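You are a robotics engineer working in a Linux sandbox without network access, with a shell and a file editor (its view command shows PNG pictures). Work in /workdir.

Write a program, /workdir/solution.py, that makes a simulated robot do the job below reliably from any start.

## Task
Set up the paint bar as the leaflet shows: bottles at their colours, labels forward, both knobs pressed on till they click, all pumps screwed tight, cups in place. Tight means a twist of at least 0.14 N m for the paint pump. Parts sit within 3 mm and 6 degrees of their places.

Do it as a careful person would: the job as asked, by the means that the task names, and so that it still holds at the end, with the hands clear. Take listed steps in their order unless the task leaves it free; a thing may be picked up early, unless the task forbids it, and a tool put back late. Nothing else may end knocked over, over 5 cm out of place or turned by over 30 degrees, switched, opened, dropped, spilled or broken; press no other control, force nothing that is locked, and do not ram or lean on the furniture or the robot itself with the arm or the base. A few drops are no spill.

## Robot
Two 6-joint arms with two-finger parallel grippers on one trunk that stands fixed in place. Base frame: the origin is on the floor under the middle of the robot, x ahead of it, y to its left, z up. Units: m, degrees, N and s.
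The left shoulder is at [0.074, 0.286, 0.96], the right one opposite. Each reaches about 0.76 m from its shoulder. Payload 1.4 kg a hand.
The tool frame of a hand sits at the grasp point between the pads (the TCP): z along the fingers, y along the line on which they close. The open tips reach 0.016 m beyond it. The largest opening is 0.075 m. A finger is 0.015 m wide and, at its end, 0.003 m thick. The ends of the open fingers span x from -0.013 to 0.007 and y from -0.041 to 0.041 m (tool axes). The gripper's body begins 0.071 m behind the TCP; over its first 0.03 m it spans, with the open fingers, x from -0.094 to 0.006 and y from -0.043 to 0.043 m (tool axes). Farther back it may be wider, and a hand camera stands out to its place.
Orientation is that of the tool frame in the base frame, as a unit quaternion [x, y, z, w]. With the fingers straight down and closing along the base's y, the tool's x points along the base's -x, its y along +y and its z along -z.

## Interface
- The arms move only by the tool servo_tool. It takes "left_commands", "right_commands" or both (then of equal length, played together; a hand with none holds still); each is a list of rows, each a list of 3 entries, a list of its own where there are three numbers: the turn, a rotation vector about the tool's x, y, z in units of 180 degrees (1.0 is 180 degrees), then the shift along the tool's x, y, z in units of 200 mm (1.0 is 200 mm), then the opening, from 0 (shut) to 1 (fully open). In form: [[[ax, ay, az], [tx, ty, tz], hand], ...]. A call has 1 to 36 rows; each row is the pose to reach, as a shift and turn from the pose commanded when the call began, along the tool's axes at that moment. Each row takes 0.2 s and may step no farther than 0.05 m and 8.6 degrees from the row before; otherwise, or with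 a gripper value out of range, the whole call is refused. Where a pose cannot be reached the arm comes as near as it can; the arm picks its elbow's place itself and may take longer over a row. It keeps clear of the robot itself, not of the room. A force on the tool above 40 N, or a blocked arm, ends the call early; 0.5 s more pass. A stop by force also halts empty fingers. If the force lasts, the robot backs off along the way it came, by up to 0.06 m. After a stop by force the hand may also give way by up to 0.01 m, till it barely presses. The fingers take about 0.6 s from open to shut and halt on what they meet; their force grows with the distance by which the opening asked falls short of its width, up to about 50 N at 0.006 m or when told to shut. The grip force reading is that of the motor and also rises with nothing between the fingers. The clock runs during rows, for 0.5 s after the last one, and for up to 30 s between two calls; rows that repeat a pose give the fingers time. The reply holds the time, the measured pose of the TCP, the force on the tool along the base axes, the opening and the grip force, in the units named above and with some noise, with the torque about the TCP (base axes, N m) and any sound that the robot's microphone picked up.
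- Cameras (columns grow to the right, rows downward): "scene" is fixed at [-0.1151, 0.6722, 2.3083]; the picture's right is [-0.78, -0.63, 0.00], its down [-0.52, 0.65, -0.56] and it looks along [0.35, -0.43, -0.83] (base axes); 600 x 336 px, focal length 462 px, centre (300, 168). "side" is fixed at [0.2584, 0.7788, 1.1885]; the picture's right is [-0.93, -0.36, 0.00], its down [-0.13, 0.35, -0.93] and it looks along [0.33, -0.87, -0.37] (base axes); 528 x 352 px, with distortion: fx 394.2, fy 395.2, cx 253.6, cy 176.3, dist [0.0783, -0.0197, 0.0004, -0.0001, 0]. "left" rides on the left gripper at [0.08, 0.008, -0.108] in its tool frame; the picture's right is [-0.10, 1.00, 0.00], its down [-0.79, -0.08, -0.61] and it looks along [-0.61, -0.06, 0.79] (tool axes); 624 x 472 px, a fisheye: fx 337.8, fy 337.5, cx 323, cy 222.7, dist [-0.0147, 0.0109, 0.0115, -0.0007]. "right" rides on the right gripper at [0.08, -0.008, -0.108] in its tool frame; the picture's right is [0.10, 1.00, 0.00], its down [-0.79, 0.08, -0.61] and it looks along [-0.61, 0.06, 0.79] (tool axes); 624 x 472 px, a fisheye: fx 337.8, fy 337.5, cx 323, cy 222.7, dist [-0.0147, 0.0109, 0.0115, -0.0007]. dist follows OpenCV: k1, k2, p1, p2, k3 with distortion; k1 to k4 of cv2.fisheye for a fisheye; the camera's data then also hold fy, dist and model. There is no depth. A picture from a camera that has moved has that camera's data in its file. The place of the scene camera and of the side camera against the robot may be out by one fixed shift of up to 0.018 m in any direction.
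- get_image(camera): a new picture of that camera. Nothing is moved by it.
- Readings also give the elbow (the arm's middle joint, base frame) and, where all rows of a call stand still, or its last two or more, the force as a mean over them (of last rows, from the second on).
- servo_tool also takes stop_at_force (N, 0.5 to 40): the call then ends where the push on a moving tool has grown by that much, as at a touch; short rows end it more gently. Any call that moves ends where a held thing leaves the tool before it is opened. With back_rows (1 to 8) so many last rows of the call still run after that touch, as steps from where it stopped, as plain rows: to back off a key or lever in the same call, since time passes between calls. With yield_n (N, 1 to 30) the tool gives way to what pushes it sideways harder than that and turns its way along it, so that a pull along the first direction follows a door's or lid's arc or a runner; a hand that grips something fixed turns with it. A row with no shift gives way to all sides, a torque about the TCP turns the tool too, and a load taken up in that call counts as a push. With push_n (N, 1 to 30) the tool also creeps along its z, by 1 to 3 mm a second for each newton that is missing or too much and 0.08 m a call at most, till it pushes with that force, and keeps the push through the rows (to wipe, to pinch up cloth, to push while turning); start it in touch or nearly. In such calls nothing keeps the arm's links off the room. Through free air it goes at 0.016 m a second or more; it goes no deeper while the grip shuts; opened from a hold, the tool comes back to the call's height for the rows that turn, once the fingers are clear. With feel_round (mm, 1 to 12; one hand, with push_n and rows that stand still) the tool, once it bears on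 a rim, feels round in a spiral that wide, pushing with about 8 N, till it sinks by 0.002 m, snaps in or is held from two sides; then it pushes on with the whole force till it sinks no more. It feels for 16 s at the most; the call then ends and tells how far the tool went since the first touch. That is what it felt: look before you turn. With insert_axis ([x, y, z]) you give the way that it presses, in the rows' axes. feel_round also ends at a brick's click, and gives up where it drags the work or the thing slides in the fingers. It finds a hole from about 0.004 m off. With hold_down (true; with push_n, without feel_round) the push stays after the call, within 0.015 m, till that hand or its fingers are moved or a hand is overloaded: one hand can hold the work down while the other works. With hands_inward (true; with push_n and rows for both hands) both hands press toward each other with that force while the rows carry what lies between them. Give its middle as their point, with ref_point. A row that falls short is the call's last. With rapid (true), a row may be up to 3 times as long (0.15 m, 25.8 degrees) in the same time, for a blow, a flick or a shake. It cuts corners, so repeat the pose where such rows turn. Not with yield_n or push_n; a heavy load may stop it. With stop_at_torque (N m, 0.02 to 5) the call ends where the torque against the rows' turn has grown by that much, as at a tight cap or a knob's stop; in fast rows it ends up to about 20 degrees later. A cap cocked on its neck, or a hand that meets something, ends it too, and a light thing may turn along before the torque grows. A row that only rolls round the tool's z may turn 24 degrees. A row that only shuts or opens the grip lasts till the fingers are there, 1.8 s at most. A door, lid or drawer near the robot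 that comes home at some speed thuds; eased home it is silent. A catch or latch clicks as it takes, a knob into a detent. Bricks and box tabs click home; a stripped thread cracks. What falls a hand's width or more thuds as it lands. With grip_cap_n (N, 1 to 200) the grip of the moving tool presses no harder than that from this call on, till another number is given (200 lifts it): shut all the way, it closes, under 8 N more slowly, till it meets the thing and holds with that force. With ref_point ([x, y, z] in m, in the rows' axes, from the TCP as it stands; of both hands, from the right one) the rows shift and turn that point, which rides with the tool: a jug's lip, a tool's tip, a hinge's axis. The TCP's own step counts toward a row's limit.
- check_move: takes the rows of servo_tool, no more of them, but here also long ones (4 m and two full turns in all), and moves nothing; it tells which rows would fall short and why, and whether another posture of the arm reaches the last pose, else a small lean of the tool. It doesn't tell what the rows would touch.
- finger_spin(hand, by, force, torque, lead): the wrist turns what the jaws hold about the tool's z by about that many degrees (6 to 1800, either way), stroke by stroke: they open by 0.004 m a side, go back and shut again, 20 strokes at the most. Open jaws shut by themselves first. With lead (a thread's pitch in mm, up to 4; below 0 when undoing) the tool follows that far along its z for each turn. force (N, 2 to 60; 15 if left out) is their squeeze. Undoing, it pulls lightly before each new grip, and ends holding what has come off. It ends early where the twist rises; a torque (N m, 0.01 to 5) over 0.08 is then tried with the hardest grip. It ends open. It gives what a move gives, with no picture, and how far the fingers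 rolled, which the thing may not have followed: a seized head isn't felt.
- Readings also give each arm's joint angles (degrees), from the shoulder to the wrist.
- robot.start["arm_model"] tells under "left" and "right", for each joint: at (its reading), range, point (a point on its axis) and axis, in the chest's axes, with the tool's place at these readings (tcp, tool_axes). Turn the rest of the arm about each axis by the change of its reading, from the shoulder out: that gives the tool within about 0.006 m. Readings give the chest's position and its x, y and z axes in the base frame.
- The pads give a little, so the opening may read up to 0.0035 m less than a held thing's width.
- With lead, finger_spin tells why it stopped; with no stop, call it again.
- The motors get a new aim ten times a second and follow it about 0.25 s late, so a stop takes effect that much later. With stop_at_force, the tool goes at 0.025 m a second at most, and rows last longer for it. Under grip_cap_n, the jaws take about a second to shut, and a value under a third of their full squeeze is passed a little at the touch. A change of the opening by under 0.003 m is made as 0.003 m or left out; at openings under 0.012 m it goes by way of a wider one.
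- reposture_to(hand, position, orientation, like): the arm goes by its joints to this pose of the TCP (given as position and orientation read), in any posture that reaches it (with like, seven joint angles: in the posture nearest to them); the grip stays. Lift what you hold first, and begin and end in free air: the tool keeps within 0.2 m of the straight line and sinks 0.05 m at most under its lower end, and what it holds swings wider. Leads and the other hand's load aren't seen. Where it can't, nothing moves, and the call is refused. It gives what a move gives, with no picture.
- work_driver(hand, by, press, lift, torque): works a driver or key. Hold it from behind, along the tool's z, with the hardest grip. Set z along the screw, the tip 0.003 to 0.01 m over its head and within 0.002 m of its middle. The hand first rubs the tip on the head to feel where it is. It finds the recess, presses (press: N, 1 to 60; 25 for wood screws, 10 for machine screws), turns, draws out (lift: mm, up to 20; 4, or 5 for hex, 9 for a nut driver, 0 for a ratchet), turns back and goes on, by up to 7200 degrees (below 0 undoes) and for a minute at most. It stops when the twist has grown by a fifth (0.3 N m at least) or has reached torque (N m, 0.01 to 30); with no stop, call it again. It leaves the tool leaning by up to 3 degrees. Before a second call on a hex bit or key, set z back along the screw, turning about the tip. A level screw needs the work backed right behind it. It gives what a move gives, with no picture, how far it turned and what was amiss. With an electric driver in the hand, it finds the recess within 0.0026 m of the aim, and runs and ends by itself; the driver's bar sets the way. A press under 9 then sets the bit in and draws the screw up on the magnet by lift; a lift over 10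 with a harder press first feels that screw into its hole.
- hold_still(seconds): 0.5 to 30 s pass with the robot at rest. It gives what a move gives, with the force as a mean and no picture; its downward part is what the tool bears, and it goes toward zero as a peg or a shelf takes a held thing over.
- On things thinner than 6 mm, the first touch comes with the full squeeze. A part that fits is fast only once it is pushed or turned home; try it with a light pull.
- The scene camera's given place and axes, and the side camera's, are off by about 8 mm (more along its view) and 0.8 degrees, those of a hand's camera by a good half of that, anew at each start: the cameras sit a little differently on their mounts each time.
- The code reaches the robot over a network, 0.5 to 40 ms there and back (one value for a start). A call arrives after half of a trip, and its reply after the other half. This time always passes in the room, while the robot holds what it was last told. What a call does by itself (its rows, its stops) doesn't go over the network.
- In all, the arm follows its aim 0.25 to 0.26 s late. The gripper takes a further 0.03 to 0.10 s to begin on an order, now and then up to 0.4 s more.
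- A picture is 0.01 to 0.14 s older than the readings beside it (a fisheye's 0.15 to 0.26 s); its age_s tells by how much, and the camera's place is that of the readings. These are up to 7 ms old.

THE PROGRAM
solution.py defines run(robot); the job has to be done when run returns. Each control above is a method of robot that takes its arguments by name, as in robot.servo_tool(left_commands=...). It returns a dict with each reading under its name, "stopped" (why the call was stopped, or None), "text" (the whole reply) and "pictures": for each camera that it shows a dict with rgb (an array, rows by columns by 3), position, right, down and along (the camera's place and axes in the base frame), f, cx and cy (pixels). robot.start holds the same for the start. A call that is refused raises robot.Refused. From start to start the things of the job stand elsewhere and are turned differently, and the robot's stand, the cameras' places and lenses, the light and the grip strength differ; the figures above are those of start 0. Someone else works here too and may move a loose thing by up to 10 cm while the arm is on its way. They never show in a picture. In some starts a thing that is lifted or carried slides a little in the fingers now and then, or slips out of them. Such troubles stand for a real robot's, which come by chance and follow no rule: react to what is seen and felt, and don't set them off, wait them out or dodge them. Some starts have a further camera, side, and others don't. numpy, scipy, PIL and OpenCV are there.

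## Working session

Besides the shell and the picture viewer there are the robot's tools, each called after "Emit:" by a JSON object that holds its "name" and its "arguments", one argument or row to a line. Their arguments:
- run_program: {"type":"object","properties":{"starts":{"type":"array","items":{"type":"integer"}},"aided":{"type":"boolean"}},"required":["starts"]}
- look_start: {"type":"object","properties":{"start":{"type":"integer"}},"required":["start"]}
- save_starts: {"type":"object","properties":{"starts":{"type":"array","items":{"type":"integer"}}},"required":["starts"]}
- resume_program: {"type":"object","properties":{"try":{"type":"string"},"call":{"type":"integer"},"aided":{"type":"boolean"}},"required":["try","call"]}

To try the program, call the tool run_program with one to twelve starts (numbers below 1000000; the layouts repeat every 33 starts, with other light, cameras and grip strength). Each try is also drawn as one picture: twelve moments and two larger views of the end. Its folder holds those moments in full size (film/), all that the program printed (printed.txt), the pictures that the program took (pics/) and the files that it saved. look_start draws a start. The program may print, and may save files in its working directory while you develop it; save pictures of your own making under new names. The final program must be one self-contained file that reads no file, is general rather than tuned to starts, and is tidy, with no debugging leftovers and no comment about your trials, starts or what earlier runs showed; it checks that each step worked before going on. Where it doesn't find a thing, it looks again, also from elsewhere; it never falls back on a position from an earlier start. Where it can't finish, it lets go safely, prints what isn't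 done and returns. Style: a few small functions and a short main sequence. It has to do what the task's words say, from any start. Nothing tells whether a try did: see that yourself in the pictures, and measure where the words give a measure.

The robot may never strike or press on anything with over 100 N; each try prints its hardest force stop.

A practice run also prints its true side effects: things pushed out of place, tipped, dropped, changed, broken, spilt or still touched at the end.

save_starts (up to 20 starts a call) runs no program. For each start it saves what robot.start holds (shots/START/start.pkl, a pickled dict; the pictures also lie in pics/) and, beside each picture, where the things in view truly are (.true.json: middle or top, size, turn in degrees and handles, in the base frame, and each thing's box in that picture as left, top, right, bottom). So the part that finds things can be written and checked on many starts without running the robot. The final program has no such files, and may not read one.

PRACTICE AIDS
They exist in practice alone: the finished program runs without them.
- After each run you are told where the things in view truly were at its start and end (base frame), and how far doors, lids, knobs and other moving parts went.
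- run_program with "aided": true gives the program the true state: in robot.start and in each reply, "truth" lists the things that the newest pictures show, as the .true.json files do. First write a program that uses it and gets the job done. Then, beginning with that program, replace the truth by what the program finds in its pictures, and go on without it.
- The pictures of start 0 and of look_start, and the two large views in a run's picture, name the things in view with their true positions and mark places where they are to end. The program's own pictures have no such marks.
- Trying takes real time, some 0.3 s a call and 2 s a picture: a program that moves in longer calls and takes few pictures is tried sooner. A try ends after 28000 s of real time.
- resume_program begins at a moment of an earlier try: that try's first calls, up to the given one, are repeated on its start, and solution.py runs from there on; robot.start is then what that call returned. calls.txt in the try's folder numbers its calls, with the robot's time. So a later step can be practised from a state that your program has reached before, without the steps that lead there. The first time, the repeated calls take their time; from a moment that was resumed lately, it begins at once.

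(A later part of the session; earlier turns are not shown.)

```bash
cd /workdir; wc -l src/*; cat src/80_handling.py
```

```text
    12 src/00_head.py
   151 src/10_geometry.py
    39 src/15_paints.py
   163 src/20_shapes.py
    82 src/22_body.py
    32 src/25_kinds.py
   135 src/30_views.py
   116 src/40_belief.py
   115 src/50_finding.py
   183 src/55_arm.py
   246 src/60_world.py
    67 src/65_grips.py
    17 src/68_seats.py
   239 src/70_planning.py
   117 src/75_looking.py
   342 src/80_handling.py
    79 src/90_main.py
  2135 total
# ---------------------------------------------------------------- taking and putting

SQUEEZE = {"cup": 5, "pump": 30}


def reach_for(world, plan, thing):
    """Brings the open fingers round the thing, guided by the hand's camera."""
    arm, planned, grip = plan.arm, thing.pose, as_taken(plan.grip)["pose"]
    park(world, world.other(arm))
    arm.grip(plan.grip["opening"])
    travel(world, arm, arm.joints.solve(planned @ grip @ BACK_OFF))
    for back_off, tries in ((0.02, 2), (0.0, 6)):
        world.look(arm, *filter(None, (thing.parent, thing)))
        if thing.missed or norm(gap(planned, thing.pose)[3:]) > 0.015:
            raise Trouble(f"the {thing.name} is not where it was")
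        arm.settle(thing.pose @ grip @ at(z=-back_off), 0.0016, tries)
    if arm.miss(thing.pose @ grip) > 0.0045:
        arm.back_off()
        raise Trouble(f"the fingers do not get round the {thing.name}")


def shut(plan, thing, force):
    plan.arm.grip(0, force)
    if not -0.005 < plan.arm.width - plan.grip["width"] < 0.004:
        let_go(plan.arm, plan.grip["opening"])
        raise Trouble(f"the fingers missed the {thing.name}")


def close_on(plan, thing):
    """Shuts the fingers; the thing then rides on the hand."""
    arm = plan.arm
    shut(plan, thing, SQUEEZE.get(thing.name, 200))
    held = at(yaw=plan.grip["skew"]) @ inv(arm.pose) @ thing.pose
    centred = at(y=-(held @ plan.grip["pose"])[1, 3]) @ held
    thing.put(arm.joints, arm.pose @ centred, thing.play(2 + 8 * abs(plan.grip["skew"])) + spread(1, 1))
    arm.load = thing


def let_go(arm, opening):
    thing, arm.load = arm.load, None
    if thing:
        thing.put(None, thing.pose, thing.play(2))
    arm.grip(opening)
    arm.back_off()


def take(world, plan, thing):
    reach_for(world, plan, thing)
    lift = pick_lift(thing)
    close_on(plan, thing)
    plan.arm.glide(shifted(plan.arm.pose, UP * lift))
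    world.look(plan.arm, thing)


def set_down(world, arm, place, opening):
    thing = arm.load
    travel(world, arm, arm.joints.solve(shifted(place, UP * 0.03) @ inv(thing.local)))
    world.look(arm, thing)
    arm.glide(shifted(place, UP * 0.005) @ inv(thing.local))
    arm.glide(place @ inv(thing.local), 0.006, -UP * (thing.kind.weight + 0.5))
    let_go(arm, opening)
    thing.signs /= max(thing.signs.max(), 1)
    world.look(arm, thing)


def handiest(world, name):
    """The loose thing of this kind that is easiest to take."""
    loose = [thing for thing in world.named(name) if not thing.parent]
    if not loose:
        raise Trouble(f"no {name} is to be seen")
    return min(loose, key=lambda thing: min(taking_costs(world, arm, thing, GRIPS[name]).min() for arm in world.arms))


def fetch(world, thing, seat):
    """Takes the thing with a grip that can seat it, laying it down on the way if need be. Gives the plan."""
    for fair in (7, 8, 10, 14, 30):
        if len(thing.doubtful_faces) or thing.name in ("knob", "pump"):
            examine(world, thing)
        plan, final = plan_move(world, thing, world.base.pose @ seat.poses, seat.mouths[0].rim + HOVER, fair)
        if not plan.arm:
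            raise Trouble(f"there is no way to take the {thing.name}")
        place = inv(world.base.pose) @ plan.place
        take(world, plan, thing)
        if final:
            return plan._replace(place=place)
        set_down(world, plan.arm, plan.place, plan.grip["opening"])
    raise Trouble(f"there is no way to seat the {thing.name}")


# ---------------------------------------------------------------- seating

HOVER = 0.012


def over(world, arm, place, height, beside=(0, 0)):
    """The tool's pose that holds the load this high over its place on the base."""
    return world.base.pose @ shifted(place, (*beside, height)) @ inv(arm.load.local)


def height_over(world, thing, place):
    """How far the thing is over its place, where it is farthest."""
    return (apply(inv(world.base.pose) @ thing.pose, thing.shape.skin) - apply(place, thing.shape.skin))[:, 2].max()


def sits(world, thing, place):
    beside = norm((inv(world.base.pose) @ thing.pose - place)[:2, 3])
    return not thing.missed and beside < 0.007 and abs(height_over(world, thing, place) + 0.003) < 0.0072


def line_up(world, arm, place, height):
    """Holds the load this high over its place, as both cameras see it."""
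    thing, seen = arm.load, []
    world.belief.loosen(thing, thing.play(1.5))
    world.belief.loosen(world.base, world.base.play(0.7))
    for _ in range(3):
        arm.settle(over(world, arm, place, height), 0.002, 2)
        for eye in (arm, world.other(arm)):
            seen += world.look(eye, world.base, thing)
        if thing not in seen or not any(world.base in (each, each.parent) for each in seen):
            raise Trouble(f"the {thing.name} is not to be seen over its seat")
        step = gap(arm.pose, over(world, arm, place, height))
        if norm(step[3:]) + 0.1 * norm(step[:3]) < 0.004:
            break
    if thing.name in FACES and thing.signs.max() > thing.signs[0] + 0.5:
        raise Trouble(f"the {thing.name} is the wrong way round")


def sunk(world, arm, spot, rim):
    """How far a spot of the tool is under a height of the base."""
    return rim - apply(inv(world.base.pose) @ arm.pose, spot)[2]


def hook_in(world, arm, place, mouth, draw):
    """Tips the load so that one corner dips into the seat, and draws it into the seat's corner, twisting a little."""
    corner, way = place[:3, 3] + mouth.foot, np.sign(mouth.foot[:2])
    spot, push = apply(arm.load.local @ inv(place), corner), world.base.pose[:3, :3] @ (*way * draw, -1)

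    def tipped(twist):
        turn = Rotation.from_rotvec([-0.002 / mouth.foot[1], 0.002 / mouth.foot[0], twist * 0.0008 / mouth.foot[0]])
        return at(*corner) @ pose(turn.as_matrix()) @ at(*-corner) @ place

    arm.settle(over(world, arm, tipped(0), mouth.rim + 0.003, -0.0025 * way), 0.0013, 3, spot)
    arm.glide(over(world, arm, tipped(0), mouth.rim - 0.005, -0.0025 * way), 0.004, -UP, spot)
    for twist in (0, 1, -1, 2, -2):
        arm.glide(over(world, arm, tipped(twist), max(mouth.rim - 0.007, 0)), 0.004, push, spot)
        note('hook', twist, 1e3 * (apply(inv(world.base.pose) @ arm.pose, spot) - corner))
        if sunk(world, arm, spot, corner[2] + mouth.rim) > min(0.0065, mouth.rim / 2):
            arm.glide(over(world, arm, place, 0), 0.004, push - UP * arm.load.kind.weight, spot)
            return True
    return False


# Where to try beside the spot at which a mouth is seen, in units of its play.
PECKS = np.array([(0, 0)] + [ring * rot(2, angle)[:2, 0] for ring in (1, 2) for angle in rad([0, 180, 90, 270]) + rad(45) * ring])


def peck_in(world, arm, place, mouth):
    """Dips the load's foot into the mouth; where it lands on the rim, it tries beside."""
    spot = apply(arm.load.local, mouth.foot)
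    for beside in mouth.play * PECKS:
        arm.settle(over(world, arm, place, mouth.rim + 0.003, beside), mouth.play / 2, 4, spot)
        arm.glide(over(world, arm, place, mouth.rim - 0.007, beside), 0.004, -0.5 * UP, spot)
        depth = sunk(world, arm, spot, apply(place, mouth.foot)[2] + mouth.rim)
        note('peck', 1e3 * beside, 'sunk %.1f' % (1e3 * depth))
        if depth > 0.004:
            return True
        arm.glide(over(world, arm, place, mouth.rim + 0.004, beside))
    return False


def lower_in(world, arm, place, seat):
    """Lowers the load into its seat. Tells whether it is seen to sit there."""
    thing = arm.load
    for mouth in seat.mouths:
        if mouth is not seat.mouths[0]:
            arm.glide(over(world, arm, place, mouth.rim + 0.007), 0.01)
        line_up(world, arm, place, mouth.rim + 0.007)
        if not (hook_in(world, arm, place, mouth, seat.draw) if seat.draw else peck_in(world, arm, place, mouth)):
            return False
    arm.glide(over(world, arm, place, 0), 0.006, -UP * (thing.kind.weight + 1))
    for eye in (arm, world.other(arm)):
        world.look(eye, world.base, thing)
    note('sits', '%.1f' % (1e3 * height_over(world, thing, place)), true_of(world, thing))
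    return sits(world, thing, place)


def insert(world, plan, seat):
    """Brings the load over its seat and puts it in, under the other hand's eye."""
    arm, place, thing, clear, eyes = plan.arm, plan.place, plan.arm.load, seat.mouths[0].rim + HOVER, []
    travel(world, arm, arm.joints.solve(over(world, arm, place, clear)))
    for _ in range(3):
        low, points = over(world, arm, place, 0), apply(thing.pose, thing.shape.skin)
        eyes.append(watch(world, arm, points[points[:, 2] < points[:, 2].min() + 0.055], np.array([low, low @ BACK_OFF]), eyes))
        if lower_in(world, arm, place, seat):
            let_go(arm, plan.grip["opening"])
            world.look(world.other(arm), world.base, thing)
            note('sits', '%.1f' % (1e3 * height_over(world, thing, place)))
            if not sits(world, thing, place):
                break
            return thing.put(world.base, world.base.pose @ place, spread((0.3, 0.3, 1), 0.6))
        arm.glide(over(world, arm, place, clear))
    raise Trouble(f"the {thing.name} does not sit in its seat")


# ---------------------------------------------------------------- making fast

TIGHT = 0.22
PITCH = 0.003


def press_on(world, knob):
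    """Presses on the knob with the shut fingers, harder and harder, till it clicks."""
    grips = WORKING_GRIPS["knob"]
    rated = [(arm, taking_costs(world, arm, knob, grips)) for arm in world.arms]
    plan = min((Plan(costs.min(), arm, grips[costs.argmin()], None) for arm, costs in rated), key=lambda plan: plan.cost)
    if plan.cost == np.inf:
        raise Trouble("there is no way to press the knob")
    arm, tip = plan.arm, np.array([0, 0, 0.016])
    reach_for(world, plan, knob)
    arm.heard.clear()
    arm.glide(shifted(arm.pose, -0.005 * UP), 0.004, -2 * UP, tip)
    touch = arm.pose
    for force in (8, 14, 20, 25, 30, 34, 37):
        arm.glide(pose(touch[:3, :3], arm.pose[:3, 3]), 0.008, -force * UP, tip)
        note('press', force, 1e3 * (arm.pose - touch)[:3, 3], arm.force, arm.heard[-1])
        knob.fast = any("snap" in sound or "click" in sound for sound in arm.heard)
        if knob.fast or norm(gap(touch, arm.pose)[3:]) > 0.02:
            break
    arm.glide(touch, 0.02, 0 * UP)
    arm.back_off()
    world.belief.loosen(world.base, world.base.play(1.5))
    if not knob.fast:
        raise Trouble("the knob does not click")


def turn_once(world, pump):
    """Turns the pump's collar for one stroke, or till it is tight. The grip is so light that it slips before the thread is harmed."""
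    plan = plan_stroke(world, pump, WORKING_GRIPS["pump"], pump.pose @ at(yaw=-rad(np.arange(0, 241, 10))), 0.045)
    if not plan.arm:
        raise Trouble("there is no way to turn the pump")
    arm, hard = plan.arm, 0
    reach_for(world, plan, pump)
    shut(plan, pump, 18)
    tool, axis = arm.pose, at(*pump.pose[:3, 3])
    note('stroke', arm.side, len(plan.place), 'w %.1f' % (1e3 * arm.width), arm.reply[arm.side + '_grasp_force'], true_of(world, pump))
    for angles in np.array_split(rad(np.arange(5, 10 * len(plan.place) - 9, 5)), (len(plan.place) + 1) // 3):
        screw = at(z=-PITCH * angles / (2 * np.pi), yaw=-angles)
        arm.follow(arm.joints.solve(axis @ screw @ inv(axis) @ tool), 0.02, -2 * UP)
        twists = [arm.twist(axis[:3, 3])]
        while len(twists) < 3 and twists[0] > TIGHT - 0.08:
            arm.pause()
            twists.append(arm.twist(axis[:3, 3]))
        note('turned %.0f' % deg(angles[-1]), 'twist', np.round(twists, 2).tolist(), arm.force, arm.heard[-1])
        hard = hard + 1 if np.mean(twists) > TIGHT else 0
        if not hard:
            step = angles[-1] - angles[0] + rad(5)
            pump.local = pump.local @ at(z=-PITCH * step / (2 * np.pi), yaw=-step)
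        if hard == 2 or hard and np.mean(twists) > TIGHT + 0.06:
            pump.fast = True
            break
    arm.glide(arm.pose, 0.02, 0 * UP)
    let_go(arm, plan.grip["opening"])
    world.belief.loosen(world.base, world.base.play(1))


def screw_on(world, pump):
    for _ in range(24):
        pump.orient()
        pump.signs *= 0.5 / max(pump.signs.max(), 0.5)
        turn_once(world, pump)
        if pump.fast:
            return
    raise Trouble("the pump does not get tight")


FASTEN = {"knob": press_on, "pump": screw_on}


# ---------------------------------------------------------------- the base

CARRY = 0.028


def base_goal(world):
    """Near the robot, midway between the trays, with its front towards the robot."""
    trays = [tray.pose[1, 3] for tray in world.named("left tray", "right tray")]
    return at(max(world.edge + 0.085, 0.40), np.mean(trays) if len(trays) == 2 else world.base.pose[1, 3], TABLE, -np.pi / 2)


def base_way(start, goal, turn):
    """The poses of the base as it is drawn to the goal's place and then turned by this angle, just off the table."""
    shift = (goal - start)[:3, 3] * (1, 1, 0)
    drawn = shifted(start, np.linspace(0 * shift, shift, int(100 * norm(shift)) + 2) + UP * CARRY)
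    return np.r_[drawn, drawn[-1] @ at(yaw=np.linspace(0, turn, int(12 * abs(turn)) + 2)[1:])]


def clear_site(world):
    """Lays aside the parts that are where the base is to stand."""
    site = [(BASE, base_goal(world))]
    for thing in world.named(*PARTS):
        if not thing.parent and clearance(site, apply(thing.pose, thing.shape.skin)).min() < 0.012:
            plan = min(plans(world, thing, free_places(world, thing, site), 0.03, False), key=lambda plan: plan.cost, default=NO_PLAN)
            if not plan.arm:
                raise Trouble(f"there is no room for the {thing.name}")
            take(world, plan, thing)
            set_down(world, plan.arm, plan.place, plan.grip["opening"])


def carry_base(world, plan):
    arm, base = plan.arm, world.base
    reach_for(world, plan, base)
    close_on(plan, base)
    tools = plan.place @ inv(base.local)
    try:
        arm.settle(tools[0], 0.003, 2)
        arm.follow(arm.joints.solve(tools), 0.02)
    finally:
        if arm.width > 0.002:
            down = shifted(arm.pose, UP * (tools[0, 2, 3] - CARRY - arm.pose[2, 3]))
            arm.glide(down, 0.008, 0 * UP)
            arm.glide(down, 0.008, -UP * base.kind.weight)
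        let_go(arm, plan.grip["opening"])
        base.put(None, at(*base.pose[:2, 3], TABLE, heading(base.pose)), base.play(4))
    world.look(arm, base)


def place_base(world):
    """Sets the empty base where both arms can work on it."""
    base = world.base
    for _ in range(8):
        goal = base_goal(world)
        turn = wrap(heading(goal) - heading(base.pose))
        if norm((goal - base.pose)[:2, 3]) < 0.02 and abs(turn) < rad(7):
            return
        clear_site(world)
        ways = [base_way(base.pose, goal, each) for each in (turn, turn - np.sign(turn) * 2 * np.pi)]
        plan = min((plan_stroke(world, base, GRIPS["base"], way, CARRY) for way in ways), key=lambda plan: plan.cost)
        if not plan.arm:
            raise Trouble("the base is out of reach")
        carry_base(world, plan)
```

```bash
cd /workdir; cat src/90_main.py; cat src/75_looking.py; cat w/e3.py; cat w/e4.py
```

```text
# ---------------------------------------------------------------- when something has gone wrong

def draw_clear(world, arm):
    """Raises the load straight up till it is free of the other things."""
    thing = arm.load
    raised = shifted(thing.pose, np.outer(np.arange(0, 0.13, 0.01), UP))
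    free = clearance(world.solids(thing, *world.arms), apply(raised, thing.shape.skin)).min(1) > 0.005
    arm.glide(raised[free.argmax()] @ inv(thing.local), 0.01)


def lay_aside(world, arm):
    """Frees a hand: what it holds goes to the handiest free place."""
    thing = arm.load
    world.look(arm, thing)
    if arm.width < 0.002:
        thing.lost = True
        return let_go(arm, WIDEST / 2)
    draw_clear(world, arm)
    grip = np.array([(inv(thing.local), arm.width, min(arm.width + 0.016, WIDEST), 0, False, 0)], GRIP)
    places = free_places(world, thing)
    costs = rate(world, arm, thing, places, grip, 0.03)[:, 0]
    if not np.isfinite(costs).any():
        raise Trouble(f"there is no room for the {thing.name}")
    set_down(world, arm, places[costs.argmin()], grip["opening"][0])
    thing.orient()


def free_hands(world):
    for arm in sorted(world.arms, key=lambda arm: bool(arm.load)):
        if arm.load:
            lay_aside(world, arm)
        park(world, arm)


def persist(world, step, *arguments):
    """Does a step. After a setback it frees the hands, looks the table over and tries again. Tells whether it was done."""
    for world.setbacks in range(7):
        try:
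            if world.setbacks:
                free_hands(world)
                survey(world)
            step(world, *arguments)
            return True
        except Trouble as trouble:
            print("Setback:", trouble)
    return False


# ---------------------------------------------------------------- the job

def occupant(world, seat):
    """The thing that sits in the seat, if any."""
    return next((thing for thing in world.named(seat.name)
                 if thing.parent is world.base and norm((thing.local - seat.poses[0])[:2, 3]) < 0.02), None)


def is_done(world, seat):
    thing = occupant(world, seat)
    return bool(thing) and (thing.fast or seat.name not in FASTEN)


def install(world, seat):
    if not any(thing.parent is world.base for thing in world.things):
        place_base(world)
    if not occupant(world, seat):
        insert(world, fetch(world, handiest(world, seat.name), seat), seat)
    if not is_done(world, seat):
        FASTEN[seat.name](world, occupant(world, seat))


def run(robot):
    world = World(robot)
    if persist(world, survey):
        for seat in SEATS:
            if not persist(world, install, seat):
                break
    persist(world, free_hands)
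    undone = [seat.name for seat in SEATS if not is_done(world, seat)]
    print("Not done: " + ", ".join(undone) if undone else "The paint bar is set up.")
# ---------------------------------------------------------------- getting about and looking

# Postures from which the hands' cameras survey the table: azimuth, reach, height, tilt, roll. The last is for rest.
SURVEY = ((10, 0.27, 1.03, 14, -10), (-20, 0.27, 1.03, 14, 10), (-50, 0.27, 1.03, 14, -35), (-50, 0.4, 1.04, 25, -10),
          (-20, 0.4, 1.04, 25, -35), (10, 0.4, 1.04, 25, 25), (40, 0.4, 1.04, 25, 55), (40, 0.27, 1.03, 14, 20))


def posture(arm, azimuth, reach, height, tilt, roll):
    azimuth, roll = SIDES[arm.side] * rad([azimuth, roll])
    p = shoulder(arm.side) * (1, 1, 0) + (reach * np.cos(azimuth), reach * np.sin(azimuth), height)
    return inverse(arm.side, tool_pose(p, azimuth, rad(tilt), roll))


def travel(world, arm, goal):
    if abs(goal - arm.joints.q).max() < 0.02:
        return
    legs = Router(world, arm, goal).route()
    if legs is None:
        raise NoWay(f"the {arm.side} arm finds no free way")
    for leg in legs:
        arm.follow(leg)


def park(world, *arms):
    for arm in arms:
        if not arm.load:
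            travel(world, arm, posture(arm, *SURVEY[-1]))


def set_fingers(world, arm, opening):
    """Opens or shuts the empty fingers, away from anything that they might touch."""
    if abs(opening - arm.opening) > 0.001:
        widths = np.linspace(arm.width, opening, 5)
        if clearance(world.obstacles(arm), *arm.balls(np.tile(arm.joints.q, (5, 1)), widths)).min() < 0.01:
            park(world, arm)
        arm.grip(opening)


def tour(world, arm):
    """Views of the table from the survey's postures, each time somewhat others."""
    set_fingers(world, arm, WIDEST)
    views = []
    for stop in SURVEY:
        varied = posture(arm, *stop + world.rng.uniform((-12, -0.02, -0.04, 0, -25), (12, 0.08, 0, 9, 25)))
        usual = not world.base or arm.joints.room(varied) < 0.05 or clearance(world.obstacles(arm), *arm.balls(varied)).min() < 0.02
        if go_to_any(world, arm, [posture(arm, *stop)] if usual else [varied, posture(arm, *stop)]):
            views.append(world.snap(arm))
    park(world, arm)
    return views


def survey(world):
    """Looks the table over and finds the things that are not known. Where one is missing, it looks at the likeliest places from close by."""
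    free = [arm for arm in world.arms if not arm.load]
    park(world, *free)
    views = [view for arm in world.arms for view in (tour(world, arm) if arm in free else [world.snap(arm)])]
    world.find_all(views)
    for _ in range(3):
        if not world.leads:
            return
        for points in world.leads[:4]:
            arm = free[-1] if points[0, 1] < 0 else free[0]
            side = unit(world.rng.normal(size=3) * 0.3 - UP)
            go_to_see(world, arm, points, world.solids(*world.arms), lambda sights, distances: 6 * distances - 2 * sights @ side)
            views.append(world.snap(arm))
            park(world, arm)
        world.find_all(views)


def go_to_any(world, arm, qs):
    """Goes to the first of the postures that it finds a way to. Tells whether it did."""
    for q in qs:
        try:
            travel(world, arm, q)
            return True
        except NoWay:
            continue
    return False


def go_to_see(world, arm, points, solids, liking, other_qs=()):
    go_to_any(world, arm, viewpoints(world, arm, points, solids, liking, other_qs)[:3])


def examine(world, thing):
    """Looks at a thing from close by, from further sides while it is not clear which way round it lies."""
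    arm = world.arms[int(thing.middle[1] < 0)]
    park(world, world.other(arm))
    earlier = np.zeros((1, 3))
    for _ in range(4):
        faces = thing.doubtful_faces

        def liking(sights, distances):
            return 6 * distances + np.maximum(sights @ earlier.T - 0.6, 0).max(1) * 5 + (3 * (sights @ faces.T).min(1) if len(faces) else 0)

        go_to_see(world, arm, apply(thing.pose, thing.shape.skin), world.solids(thing, *world.arms), liking)
        proved = thing in world.look(arm, thing)
        thing.orient()
        earlier = np.r_[earlier, [unit(thing.middle - arm.camera.pose[:3, 3])]]
        if proved and not len(thing.doubtful_faces):
            return


def watch(world, arm, points, tools, earlier):
    """Brings the other arm's camera to where it sees these points across the first one's line of sight and
    across the earlier ones, and leaves the first arm room for these poses."""
    watcher, eyes = world.other(arm), np.array([arm.camera.pose[:3, 3], *earlier])
    taken = unit((points.mean(0) - eyes) * (1, 1, 0.3))

    def liking(sights, distances):
        return 5 * distances + abs(sights @ taken.T) @ np.r_[0.8, np.full(len(earlier), 2)] + 3 * abs(sights[:, 2] + 0.7)

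    set_fingers(world, watcher, WIDEST)
    go_to_see(world, watcher, points, world.solids(watcher, arm.load, world.base), liking, arm.joints.solve(tools))
    return watcher.camera.pose[:3, 3]


_take = take
def take(world, plan, thing):
    note('take', thing.name, plan.arm.side, 'cost %.1f tilt %.0f w %.0f' % (plan.cost, deg(np.arccos(-(thing.pose @ plan.grip['pose'])[2, 2])), 1e3 * plan.grip['width']), 'signs', thing.signs[:4]); _take(world, plan, thing); note('width %.1f' % (1e3 * plan.arm.width), true_of(world, thing))
_print = print
def print(*a, **k):
    if a and a[0] == 'Setback:':
        _print('\nSETBACK', SPY.n, str(a[1])[:110], end=' '); note('SETBACK', a[1], '|', ' < '.join(f.name for f in traceback.extract_tb(a[1].__traceback__)[:0:-1])); save(WORLD, f'trouble{SPY.n}', False)
    else: _print(*a, **k)
_survey = survey
def survey(world):
    _survey(world); m = [(n, k.number - len(world.named(n))) for n, k in KINDS.items() if len(world.named(n)) < k.number]; note('missing', m)
    if m: print('missing', m, end=' ')
def run(robot):
    global WORLD
    WORLD = world = begin(robot); ok = True
    if not world.things:
        ok = persist(world, survey); save(world, 'survey')
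    for k, seat in enumerate(SEATS):
        if is_done(world, seat): continue
        if not ok or not (ok := persist(world, install, seat)): break
        note('done', true_of(world, occupant(world, seat))); save(world, f'{seat.name}{k}')
    persist(world, free_hands); save(world, 'end')
    print('\nundone', [seat.name for seat in SEATS if not is_done(world, seat)], 'cpu %.0f' % time.process_time())
def spiral(R, pitch):
    a = np.sqrt(np.linspace(0, 1, 120)) * 2 * np.pi * R / pitch
    return (a * pitch / (2 * np.pi))[:, None] * np.c_[np.cos(a), np.sin(a)]
def star(R):
    a = np.arange(8) * 2 * np.pi * 3 / 7; c = np.r_[[(0, 0)], R * np.c_[np.cos(a), np.sin(a)]]
    return np.concatenate([np.linspace(p, q, 15)[1:] for p, q in zip(c, c[1:])])
def run(robot):
    world = begin(robot); arm = next(a for a in world.arms if a.load); thing = arm.load; world.setbacks = 0
    rel = inv(world.base.pose) @ thing.pose; seat = min((s for s in SEATS if s.name == 'pump'), key=lambda s: abs(s.poses[0][0, 3] - rel[0, 3]))
    place = min(seat.poses, key=lambda P: norm(gap(P, rel)[:3])); m0, m = seat.mouths
    if height_over(world, thing, place) > 0.1:
        line_up(world, arm, place, m0.rim + 0.007); print('tube', peck_in(world, arm, place, m0))
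    arm.glide(over(world, arm, place, m.rim + 0.007), 0.01)
    try: line_up(world, arm, place, m.rim + 0.007)
    except Trouble as t: print(t)
    spot = apply(arm.load.local, m.foot); top = apply(place, m.foot)[2] + m.rim
    def where(): return 1e3 * (apply(inv(world.base.pose) @ arm.pose, spot) - apply(place, m.foot) - UP * m.rim)
    for name, pat, d, pace in (('sp3', spiral(0.005, 0.0012), 0.003, 0.003), ('sp6', spiral(0.007, 0.0015), 0.006, 0.003), ('st3', star(0.005), 0.003, 0.004), ('st6', star(0.008), 0.006, 0.004)):
        for off in ((0, 0), (0.0015, 0.0015), (-0.0015, 0.0015), (0.0015, -0.0015), (-0.0015, -0.0015)):
            off = np.array(off); n = SPY.n
            arm.settle(over(world, arm, place, m.rim + 0.003, off), 0.001, 2, spot)
            arm.glide(over(world, arm, place, m.rim - d, off), 0.004, 0 * UP, spot); a = where(); F = arm.force
            arm.follow(arm.joints.solve(np.array([over(world, arm, place, m.rim - d, off + p) for p in pat])), pace, 0 * UP, spot); b = where(); G = arm.force
            arm.glide(over(world, arm, place, m.rim - 0.007, b[:2] / 1e3), 0.004, -0.5 * UP, spot); c = where()
            say(name, 1e3 * off, a, '%.1f' % F[2], b, '%.1f' % norm(G[:2]), c, 'IN' if c[2] < -4 else '--')
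            arm.glide(over(world, arm, place, m.rim + 0.004, c[:2] / 1e3), 0.01, 0 * UP, spot)
```

```bash
cd /workdir; cat src/55_arm.py src/60_world.py
```

```text
# ---------------------------------------------------------------- driving an arm

WIDEST = 0.075
BACK_OFF = at(z=-0.04)


class Trouble(Exception):
    """A step went wrong; it may be tried again."""


class NoWay(Trouble):
    """A move was not begun."""


def read_tool(reply, side):
    return pose(Rotation.from_quat(reply[side + "_orientation"]).as_matrix(), reply[side + "_position"])


def read_camera(picture):
    return pose(np.transpose([picture["right"], picture["down"], picture["along"]]), picture["position"])


# The joints are springs (N m per radian) with friction: each trails its order by a slack that builds up over a short way.
# The shoulder's slack grows with the weight on it.
STIFFNESS = np.array([80, 80, 75, 10.5, 10, 10])
SLACK, SLACK_GAIN = rad([0.24, 0.2, 0.45, 0.42, 0.32, 0.34]), rad([0, 0.045, 0, 0, 0, 0])
SLACK_WAY = rad([0.25, 0.08, 0.07, 0.11, 0.19, 0.15])


def trail(slack, move, most):
    full = most * np.sign(move)
    return full + (slack - full) * np.exp(-abs(move) / SLACK_WAY)


class Arm:
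    """Poses are true poses in the room; q are joint angles as the arm reads them.
    The order last given is q plus the slack, the flex under the load's weight and the press, and a trim."""

    def __init__(self, robot, belief, side):
        self.robot, self.side, self.opening, self.tables, self.heard = robot, side, WIDEST, [], []
        self.load, self.hold = None, None
        reading = read_tool(robot.start, side)
        self.mount = inv(reading) @ read_camera(robot.start["pictures"][side])
        self.joints = Joints(belief, side, inverse(side, reading))
        self.camera = Frame(belief, self.joints, self.mount, spread(0.3, 4))
        self.order, self.slack, self.trim = self.joints.q, np.zeros(6), np.zeros(6)
        self.read(robot.start)

    @property
    def pose(self):
        return self.joints.pose

    def read(self, reply):
        self.reply, self.width = reply, reply[self.side + "_width"]
        self.force = np.array(reply.get(self.side + "_mean force", reply[self.side + "_contact_force"]))
        self.joints.stand_at(inverse(self.side, read_tool(reply, self.side)))
        self.heard.append(str(reply.get("heard")))

    def balls(self, q=None, width=None):
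        q, width = self.joints.q if q is None else q, self.width if width is None else width
        centres, radii = arm_balls(self.side, q + self.joints.bias, width)
        return apply(self.joints.foot, centres), radii

    def flex(self, qs, push=None, spot=None):
        """How far the orders must lead the joints to bear the load, and to push with a force at a spot of the tool."""
        axes, points, tools = chain(self.side, qs)
        middle = apply(self.load.local, self.load.shape.centre) if self.load else np.zeros(3)
        forces = [(middle, UP * self.load.kind.weight if self.load else 0 * UP), (middle if spot is None else spot, 0 * UP if push is None else push)]
        return sum(np.cross(axes, apply(tools, where)[..., None, :] - points) @ force for where, force in forces) / STIFFNESS

    def most_slack(self, q):
        return SLACK + SLACK_GAIN * abs(weight_torques(self.side, q))

    def twist(self, point):
        """The torque on the hand about an upright axis through a point."""
        return self.reply[self.side + "_ft_torque"][2] + np.cross(self.pose[:3, 3] - point, self.force)[2]

    def play(self, orders, **options):
        """Runs one row for each order."""
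        steps = inv(forward(self.side, self.order)) @ forward(self.side, orders)
        rows = [[(rotvec(step) / np.pi).tolist(), (step[:3, 3] / 0.2).tolist(), self.opening / WIDEST] for step in steps]
        try:
            self.read(self.robot.servo_tool(**{self.side + "_commands": rows}, **options))
        except self.robot.Refused as refusal:
            raise Trouble(f"a move was refused ({refusal})") from None
        self.order = orders[-1]
        if self.reply["stopped"]:
            self.take_stop(self.reply["stopped"])

    def take_stop(self, reason):
        """A stop sets the order to the place reached. It is harmless if the arm only lagged at the end of a long reach."""
        q, aim = self.joints.q, self.order - self.slack - self.trim - self.flex(self.order)
        sag = self.flex(q) * ("left the tool" not in reason)
        self.slack, self.trim = -np.clip(sag, -self.most_slack(q), self.most_slack(q)), np.zeros(6)
        self.order = q + sag + self.slack
        if "blocked" not in reason or norm(gap(*forward(self.side, [q, aim]))[3:]) > 0.05 or norm(self.force) > 12:
            raise Trouble(f"the {self.side} arm was {reason}")

    def pause(self, rows=1, **options):
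        self.play([self.order] * rows, **options)

    def reaches(self, qs):
        return self.joints.room(qs) > min(-rad(1.5), self.joints.room(self.joints.q) - 0.01)

    def follow(self, path, pace=0.04, push=None, spot=None):
        """Goes along a dense path, at most the pace (m) a row, starting and stopping gently.
        With a push (N) it is in touch with something; else it goes through free air."""
        if not self.reaches(path).all():
            raise Trouble(f"the {self.side} arm cannot reach")
        while len(path):
            slacks, most = [self.slack], self.most_slack(path[-1])
            for move in np.diff(np.r_[[self.joints.q], path], axis=0):
                slacks.append(trail(slacks[-1], move, most))
            orders = np.r_[[self.order], path + slacks[1:] + self.flex(path, push, spot) + self.trim]
            steps = gap(*forward(self.side, [orders[:-1], orders[1:]]))
            way = np.r_[0, np.cumsum(np.maximum(norm(steps[:, :3], axis=1) / min(rad(8), 4 * pace), norm(steps[:, 3:], axis=1) / pace) + 1e-9)]
            end = max(np.searchsorted(way, 22, "right") - 1, 1)
            time = np.linspace(0, 1, min(int(1.3 * way[end]) + 2, 35))[1:]
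            marks = way[end] * (time - 0.3 * np.sin(2 * np.pi * time) / (2 * np.pi))
            self.slack = slacks[end]
            rows = np.transpose([np.interp(np.r_[0, marks, way[end]], way, joint) for joint in orders.T])
            self.play(rows[1:])
            if push is None and not self.reply["stopped"]:
                self.review(rows, path[end - 1])
            path = path[end:]

    def review(self, rows, aim):
        """After rows meant for free air: goes back along them if the arm has met something, else learns from them."""
        weight, q = self.load.kind.weight if self.load else 0.0, self.joints.q
        resisted = (norm(self.force + UP * weight) - weight / 2) * (norm(gap(*forward(self.side, [q, aim]))[3:]) > 0.004)
        if resisted > 7:
            self.play(rows[max(norm(rows - q, axis=1).argmin() - 2, 0):][::-1])
            raise Trouble(f"the {self.side} arm has met something")
        if resisted < 4.5:
            self.learn(aim - q, self.most_slack(q))

    def learn(self, short, most):
        """Puts down what a move fell short by to slack, then to trim, and the rest to a misjudged order."""
        slack = np.clip(self.slack + 0.77 * short, -most, most)
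        trim, bound = self.trim + short + self.slack - slack, most + 0.4 * abs(self.flex(self.joints.q))
        self.slack, self.trim = slack, np.clip(trim, -bound, bound)
        self.order = self.order + self.trim - trim

    def line(self, T):
        """The path on which the tool goes straight to a pose."""
        step = gap(self.pose, T)
        return self.joints.solve(between(self.pose, T, np.linspace(0, 1, int(100 * norm(step[3:]) + 30 * norm(step[:3])) + 2)[1:]))

    def glide(self, T, pace=0.02, push=None, spot=None):
        self.follow(self.line(T), pace, push, spot)

    def back_off(self):
        """Draws the hand back along its fingers, as far as the joints allow."""
        path = self.line(self.pose @ BACK_OFF)
        self.follow(path[np.logical_and.accumulate(self.reaches(path))], 0.02)

    def miss(self, aim, point=(0, 0, 0)):
        """How far this point of the tool is from where the pose puts it; the height matters less."""
        return norm((apply(aim, point) - apply(self.pose, point)) * (1, 1, 0.55)) + 0.02 * norm(gap(self.pose, aim)[:3])

    def settle(self, aim, within, tries, point=(0, 0, 0)):
        for _ in range(tries):
            if self.miss(aim, point) > within:
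                self.glide(aim)

    def grip(self, opening, force=200):
        self.opening = np.clip(opening, 0, WIDEST)
        self.pause(grip_cap_n=force)

    def snap(self, picture=None):
        """A view of the hand's camera."""
        if picture is None:
            self.pause()
            picture = self.robot.get_image(camera=self.side)["pictures"][self.side]
            self.joints.stand_at(inverse(self.side, read_camera(picture) @ inv(self.mount)))
        view = View(picture, self.width, self.camera.local)
        if len(self.tables) < 9:
            self.tables.append(table_colour(view.rgb))
        view.arm, view.q, view.lag, view.camera = self, self.joints.q, self.joints.lag, self.camera.pose
        view.table = np.median(self.tables, 0)
        return view


# ---------------------------------------------------------------- the world as the robot knows it

class Thing(Frame):
    def __init__(self, belief, name, T, cov):
        super().__init__(belief, None, T, cov)
        self.name, self.kind, self.shape = name, KINDS[name], KINDS[name].shape
        self.signs, self.missed, self.lost = np.zeros(len(SIGNS[name][0]) if name in SIGNS else 1), False, False
        self.fast, self.origin = False, T

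    @property
    def middle(self):
        return apply(self.pose, self.shape.centre)

    def play(self, slip):
        """The doubt that comes of a slip by so many millimetres: any way in a hand, else on its floor."""
        turn = slip * min(0.04 / norm(self.shape.half), 1.0)
        if isinstance(self.parent, Joints) or self.name in ("knob", "pump") or self.name in PARTS and lean(self.pose) > 0.5:
            return spread(turn, slip)
        return spread(turn * np.array([0.1, 0.1, 1]), slip * np.array([1, 1, 0.1]))

    def proved_by(self, found):
        return found.count and found.support > self.kind.proof + 0.5 / np.sqrt(found.count)

    def read_signs(self, view, others):
        """Gathers signs of which way round it lies."""
        if self.name in SIGNS:
            ways, signs = SIGNS[self.name]
            self.signs = self.signs + signs(view, self.pose @ ways, others)

    @property
    def doubtful_faces(self):
        """While it is not clear which way round it lies: the sides from which that can be seen."""
        if self.name not in SIGNS:
            return np.zeros((0, 3))
        likely = SIGNS[self.name][0][self.signs > self.signs.max() - 0.5]
        return (self.pose @ likely)[:, :3, :3] @ FACES[self.name] if np.ptp(likely, axis=0).max() > 0.9 else np.zeros((0, 3))

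    def orient(self):
        """Takes the likeliest way round."""
        if best := np.argmax(self.signs):
            self.local, self.signs = self.local @ SIGNS[self.name][0][best], np.roll(self.signs, -best)


class World:
    def __init__(self, robot):
        self.belief, self.known, self.edge, self.rng = Belief(), [], 0.2, np.random.default_rng(0)
        self.base, self.surveys, self.setbacks, self.leads = None, 0, 0, []
        self.arms = [Arm(robot, self.belief, side) for side in SIDES]
        for arm in self.arms:
            self.gauge_fingers(arm.snap(robot.start["pictures"][arm.side]))

    @property
    def things(self):
        """The things whose places are known."""
        return [each for each in self.known if not each.lost and not (each.parent and each.parent is self.base and self.base.lost)]

    def named(self, *names):
        return [thing for thing in self.things if thing.name in names]

    def other(self, arm):
        return self.arms[arm is self.arms[0]]

    def solids(self, *without):
        """Shapes and poses of the things and arms."""
        return [(each.shape, each.pose) for each in self.things if each not in without] + [
            (Balls(*arm.balls()), np.eye(4)) for arm in self.arms if arm not in without]

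    def obstacles(self, *without):
        """While a tall thing may stand anywhere, the table counts as being as high as that."""
        top = TABLE if len(self.named("base", *COLOURS)) == 5 else 0.9
        return self.solids(*without) + [(TRUNK, np.eye(4)), (TABLE_TOP, at(self.edge, 0, top))]

    def floor(self, points):
        """The height of the tray or table under the points."""
        trays = [(abs(apply(inv(tray.pose), points)[..., :2]) < TRAY.half[:2]).all(-1) for tray in self.named("left tray", "right tray")]
        return np.where(np.any(trays, 0), TRAY_TOP, TABLE)

    def snap(self, arm):
        view = arm.snap()
        view.screens = self.solids(arm, *self.things)
        return view

    def gauge_fingers(self, view):
        """Learns from a view where the fingers are against the camera."""
        arm = view.arm
        view.camera, free, view.free = arm.camera.pose, view.free, np.ones_like(view.free)
        slope = arm.joints.slope(arm.pose[:3, 3]) - arm.camera.slope(arm.pose[:3, 3])
        doubt = self.belief.doubt(slope) + spread(0.05, 0.2)
        self.belief.absorb(slope, doubt, fit(view, Fingers(arm.width), arm.pose, doubt))
        view.free = free

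    def match(self, view, thing, slips=(0,)):
        """Fits a thing to a view, and corrects all that is believed if it is there.
        With slips, it is tried whether it fits better for having moved by about so many millimetres."""
        eye = view.arm.camera
        view.camera = eye.pose
        slope = thing.slope(thing.pose[:3, 3]) - eye.slope(thing.pose[:3, 3])
        depth = np.r_[0, 0, 0, thing.middle - eye.pose[:3, 3]] * 0.00025 / np.median(thing.shape.half)
        doubt = self.belief.doubt(slope) + spread(0.04, 0.15) + np.outer(depth, depth)
        others = view.screens + self.solids(thing, *self.arms)
        fits = [fit(view, thing.shape, thing.pose, doubt + thing.play(slip), others) for slip in slips]
        best = np.argmax([each.support - (0.04 + 0.4 / np.sqrt(each.count + 1)) * rank for rank, each in enumerate(fits)])
        if thing.proved_by(fits[best]):
            self.belief.loosen(thing, thing.play(slips[best]))
            self.belief.absorb(slope, doubt + thing.play(slips[best]), fits[best])
            view.camera = eye.pose
            thing.read_signs(view, others)
        return fits[best]

    def ground(self, thing):
        """Takes it that a thing which seems to sink into the floor, or to float just over it, rests on it."""
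        for _ in range(2):
            points = apply(thing.pose, thing.shape.skin)
            heights = points[:, 2] - self.floor(points)
            if heights.min() < 0.002:
                slope, weights = thing.slope(points[heights.argmin()]), np.eye(6)[5] / 0.0005 ** 2
                self.belief.absorb(slope, self.belief.doubt(slope), Fit(None, np.diag(weights), -weights * heights.min(), 1, 1))

    def look(self, arm, *things):
        """Takes a picture and fits these things to it, then the other parts near by. Gives those that it proves."""
        view, near = self.snap(arm), arm.camera.pose[:3, 3]
        others = [each for each in self.named(*PARTS) if each not in things and norm(each.middle - near) < (0.3 if each.parent else 0.4)]
        proved = []
        for thing in (*things, *others):
            found = self.match(view, thing, (0,) if thing not in things else (0, 2) if thing.parent is self.base else (0, 3, 10))
            if thing.proved_by(found):
                proved.append(thing)
            if found.count > 25:
                thing.missed = found.support < 0.6 * thing.kind.proof
        return proved

    def recall(self, views, things=()):
        """Goes through earlier views again, with what has been learnt since. Gives the fits."""
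        fits = []
        for view in views:
            joints = view.arm.joints
            now = joints.q, joints.lag
            joints.stand_at(view.q, view.lag)
            fits += [self.match(view, thing, (0, 3)) for thing in things]
            view.camera, eye = view.arm.camera.pose, view.arm.camera.pose[:3, 3]
            view.doubt = self.belief.doubt(view.arm.camera.slope(eye) - sum(base.slope(eye) for base in self.named("base")))
            joints.stand_at(*now)
        return fits

    def best_views(self, views, shape, T, others, count):
        """The views that show most of a shape, nearness counted in."""
        points = apply(T, shape.skin[::1 + len(shape.skin) // 24])
        worths = [view.sees(points, view.screens + others).mean() / norm(view.camera[:3, 3] - points.mean(0)) ** 2 for view in views]
        return [views[k] for k in np.argsort(worths)[:-count - 1:-1] if worths[k] > 1]

    def weigh(self, views, name, T):
        """Refines a hunch in the views that show it best. Gives the evidence for it, its pose and doubt."""
        kind, others, evidence = KINDS[name], self.solids(*self.arms), 0.0
        shift, turn = 6 + 60 * norm(kind.shape.half), 3 + 0.2 / norm(kind.shape.half)
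        if name in COLOURS:
            T = shifted(T, UP * (self.floor(T[:3, 3]) - apply(T, kind.shape.skin)[:, 2].min()))
        trial = Thing(Belief(), name, T, spread((kind.lean, kind.lean, turn), (shift, shift, min(4, 2 * kind.lean + 0.2))))
        for rank, view in enumerate(self.best_views(views, kind.shape, T, others, 4)):
            lever = np.eye(6)
            lever[3:, :3] = np.cross(np.eye(3), T[:3, 3] - view.camera[:3, 3]).T
            doubt = trial.belief.cov + lever @ view.doubt @ lever.T + spread(0.1, 0.5)
            found = fit(view, kind.shape, trial.pose, doubt, view.screens + others)
            if trial.proved_by(found):
                trial.belief.absorb(np.eye(6), doubt, found)
            evidence += (found.support - kind.proof) * np.sqrt(found.count)
            if rank and evidence < 0:
                break
        return evidence, trial.pose, trial.belief.cov

    def search(self, views, name, area):
        """Adds the things of a kind that the views show within the area (x0, x1, y0, y1) and that are not known yet.
        If one is still missing, the best guesses are kept as leads."""
        kind, known = KINDS[name], -1
        groups = kind.rests + kind.fallen * any(each.lost for each in self.known if each.name == name)
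        while known < (known := len(self.named(name))) < kind.number:
            spots = np.stack(grid(np.arange(*area[:2], 0.005), np.arange(*area[2:], 0.005)), 1)
            for twin in self.named(name):
                spots = spots[norm(spots - twin.pose[:2, 3], axis=1) > 0.022]
            guesses = [T for rests in groups for T in hunches(views, kind, rests, spots, 3 + 2 * (kind.number - known))]
            verdicts = [self.weigh(views, name, T) for T in guesses if self.vacant(kind.shape, T, 0.008)]
            verdicts = sorted((each for each in verdicts if self.vacant(kind.shape, each[1], 0.004)), key=lambda each: -each[0])
            for evidence, T, cov in verdicts:
                if len(self.named(name)) < kind.number and evidence > max(1.5, 0.7 * verdicts[0][0]) and self.vacant(kind.shape, T, 0.004):
                    self.adopt(views, name, T, 4 * cov)
            if known == len(self.named(name)) and name in PARTS:
                self.leads += [apply(T, kind.shape.skin) for _, T, _ in verdicts[:2]]

    def adopt(self, views, name, T, cov):
        """Believes in a new thing, or in a lost one at its new place."""
        if not any(each.lost for each in self.known if each.name == name):
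            self.known.append(Thing(self.belief, name, T, cov))
            self.known[-1].lost = True
        thing = next(each for each in self.known if each.name == name and each.lost)
        thing.put(None, T, cov)
        thing.signs, thing.missed, thing.lost = 0 * thing.signs, False, False
        self.base = self.base or thing
        self.recall(self.best_views(views, thing.shape, T, self.solids(thing, *self.arms), 7), [thing])
        thing.orient()
        if name in PARTS:
            self.ground(thing)
        thing.lost = not self.vacant(thing.shape, thing.pose, 0.006, thing)

    def verify(self, views, thing):
        """Gives a thing up for lost if views that should show it do not."""
        fits = self.recall(self.best_views(views, thing.shape, thing.pose, self.solids(thing, *self.arms), 4), [thing])
        thing.missed = False
        thing.lost = sum(each.count for each in fits) > 40 and sum((each.support - 0.8 * thing.kind.proof) * each.count for each in fits) < 0

    def vacant(self, shape, T, depth, itself=None):
        """Whether a shape would stand free of the known things, but for this depth."""
        cores = apply(T, np.array([np.r_[s.middle, (s.z0 + s.z1) / 2] for s in shape.solids]))
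        points = np.r_[apply(T, shape.skin), cores]
        return all(thing.shape.distance(apply(inv(thing.pose), points)).min() > -depth
                   for thing in self.things if "tray" not in thing.name and thing.name != "rack" and itself not in (thing, thing.parent or thing))

    def find_all(self, views):
        """Checks what is known against a survey's views, and seeks what is missing.
        The base comes first, for it tells where the cameras truly were."""
        self.leads = []
        for view in views:
            view.table = np.median(view.arm.tables, 0)
        self.recall(views)
        central = sorted(views, key=lambda view: norm(view.pixels(np.array([0.5, 0.0, TABLE])) - (320, 100)))
        for thing in self.named("base"):
            self.verify(views, thing)
        for view in central:
            self.search([view], "base", (0.25, 0.8, -0.4, 0.5))
        if not self.named("base"):
            raise Trouble("the base is not to be seen")
        self.recall(central, [self.base])
        self.recall(views)
        for thing in self.named(*PARTS):
            if not thing.parent:
                self.verify(views, thing)
        if not self.surveys:
            xs = np.arange(0.1, 0.5, 0.004)
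            shares = agreement(views, np.stack(grid(xs, np.linspace(-0.5, 0.5, 60), [TABLE]), 1), PAINT["table"]).reshape(len(xs), -1).mean(1)
            self.edge = xs[np.argmax(shares > shares.max() / 2)]
        for name, kind in KINDS.items():
            if len(self.named(name)) < kind.number:
                self.recall(views)
                sides = (-0.7, 0.7) if self.surveys and name in PARTS else kind.sides
                self.search(views, name, (self.edge, 0.85, *self.base.pose[1, 3] + np.array(sides)))
        self.surveys += 1
```

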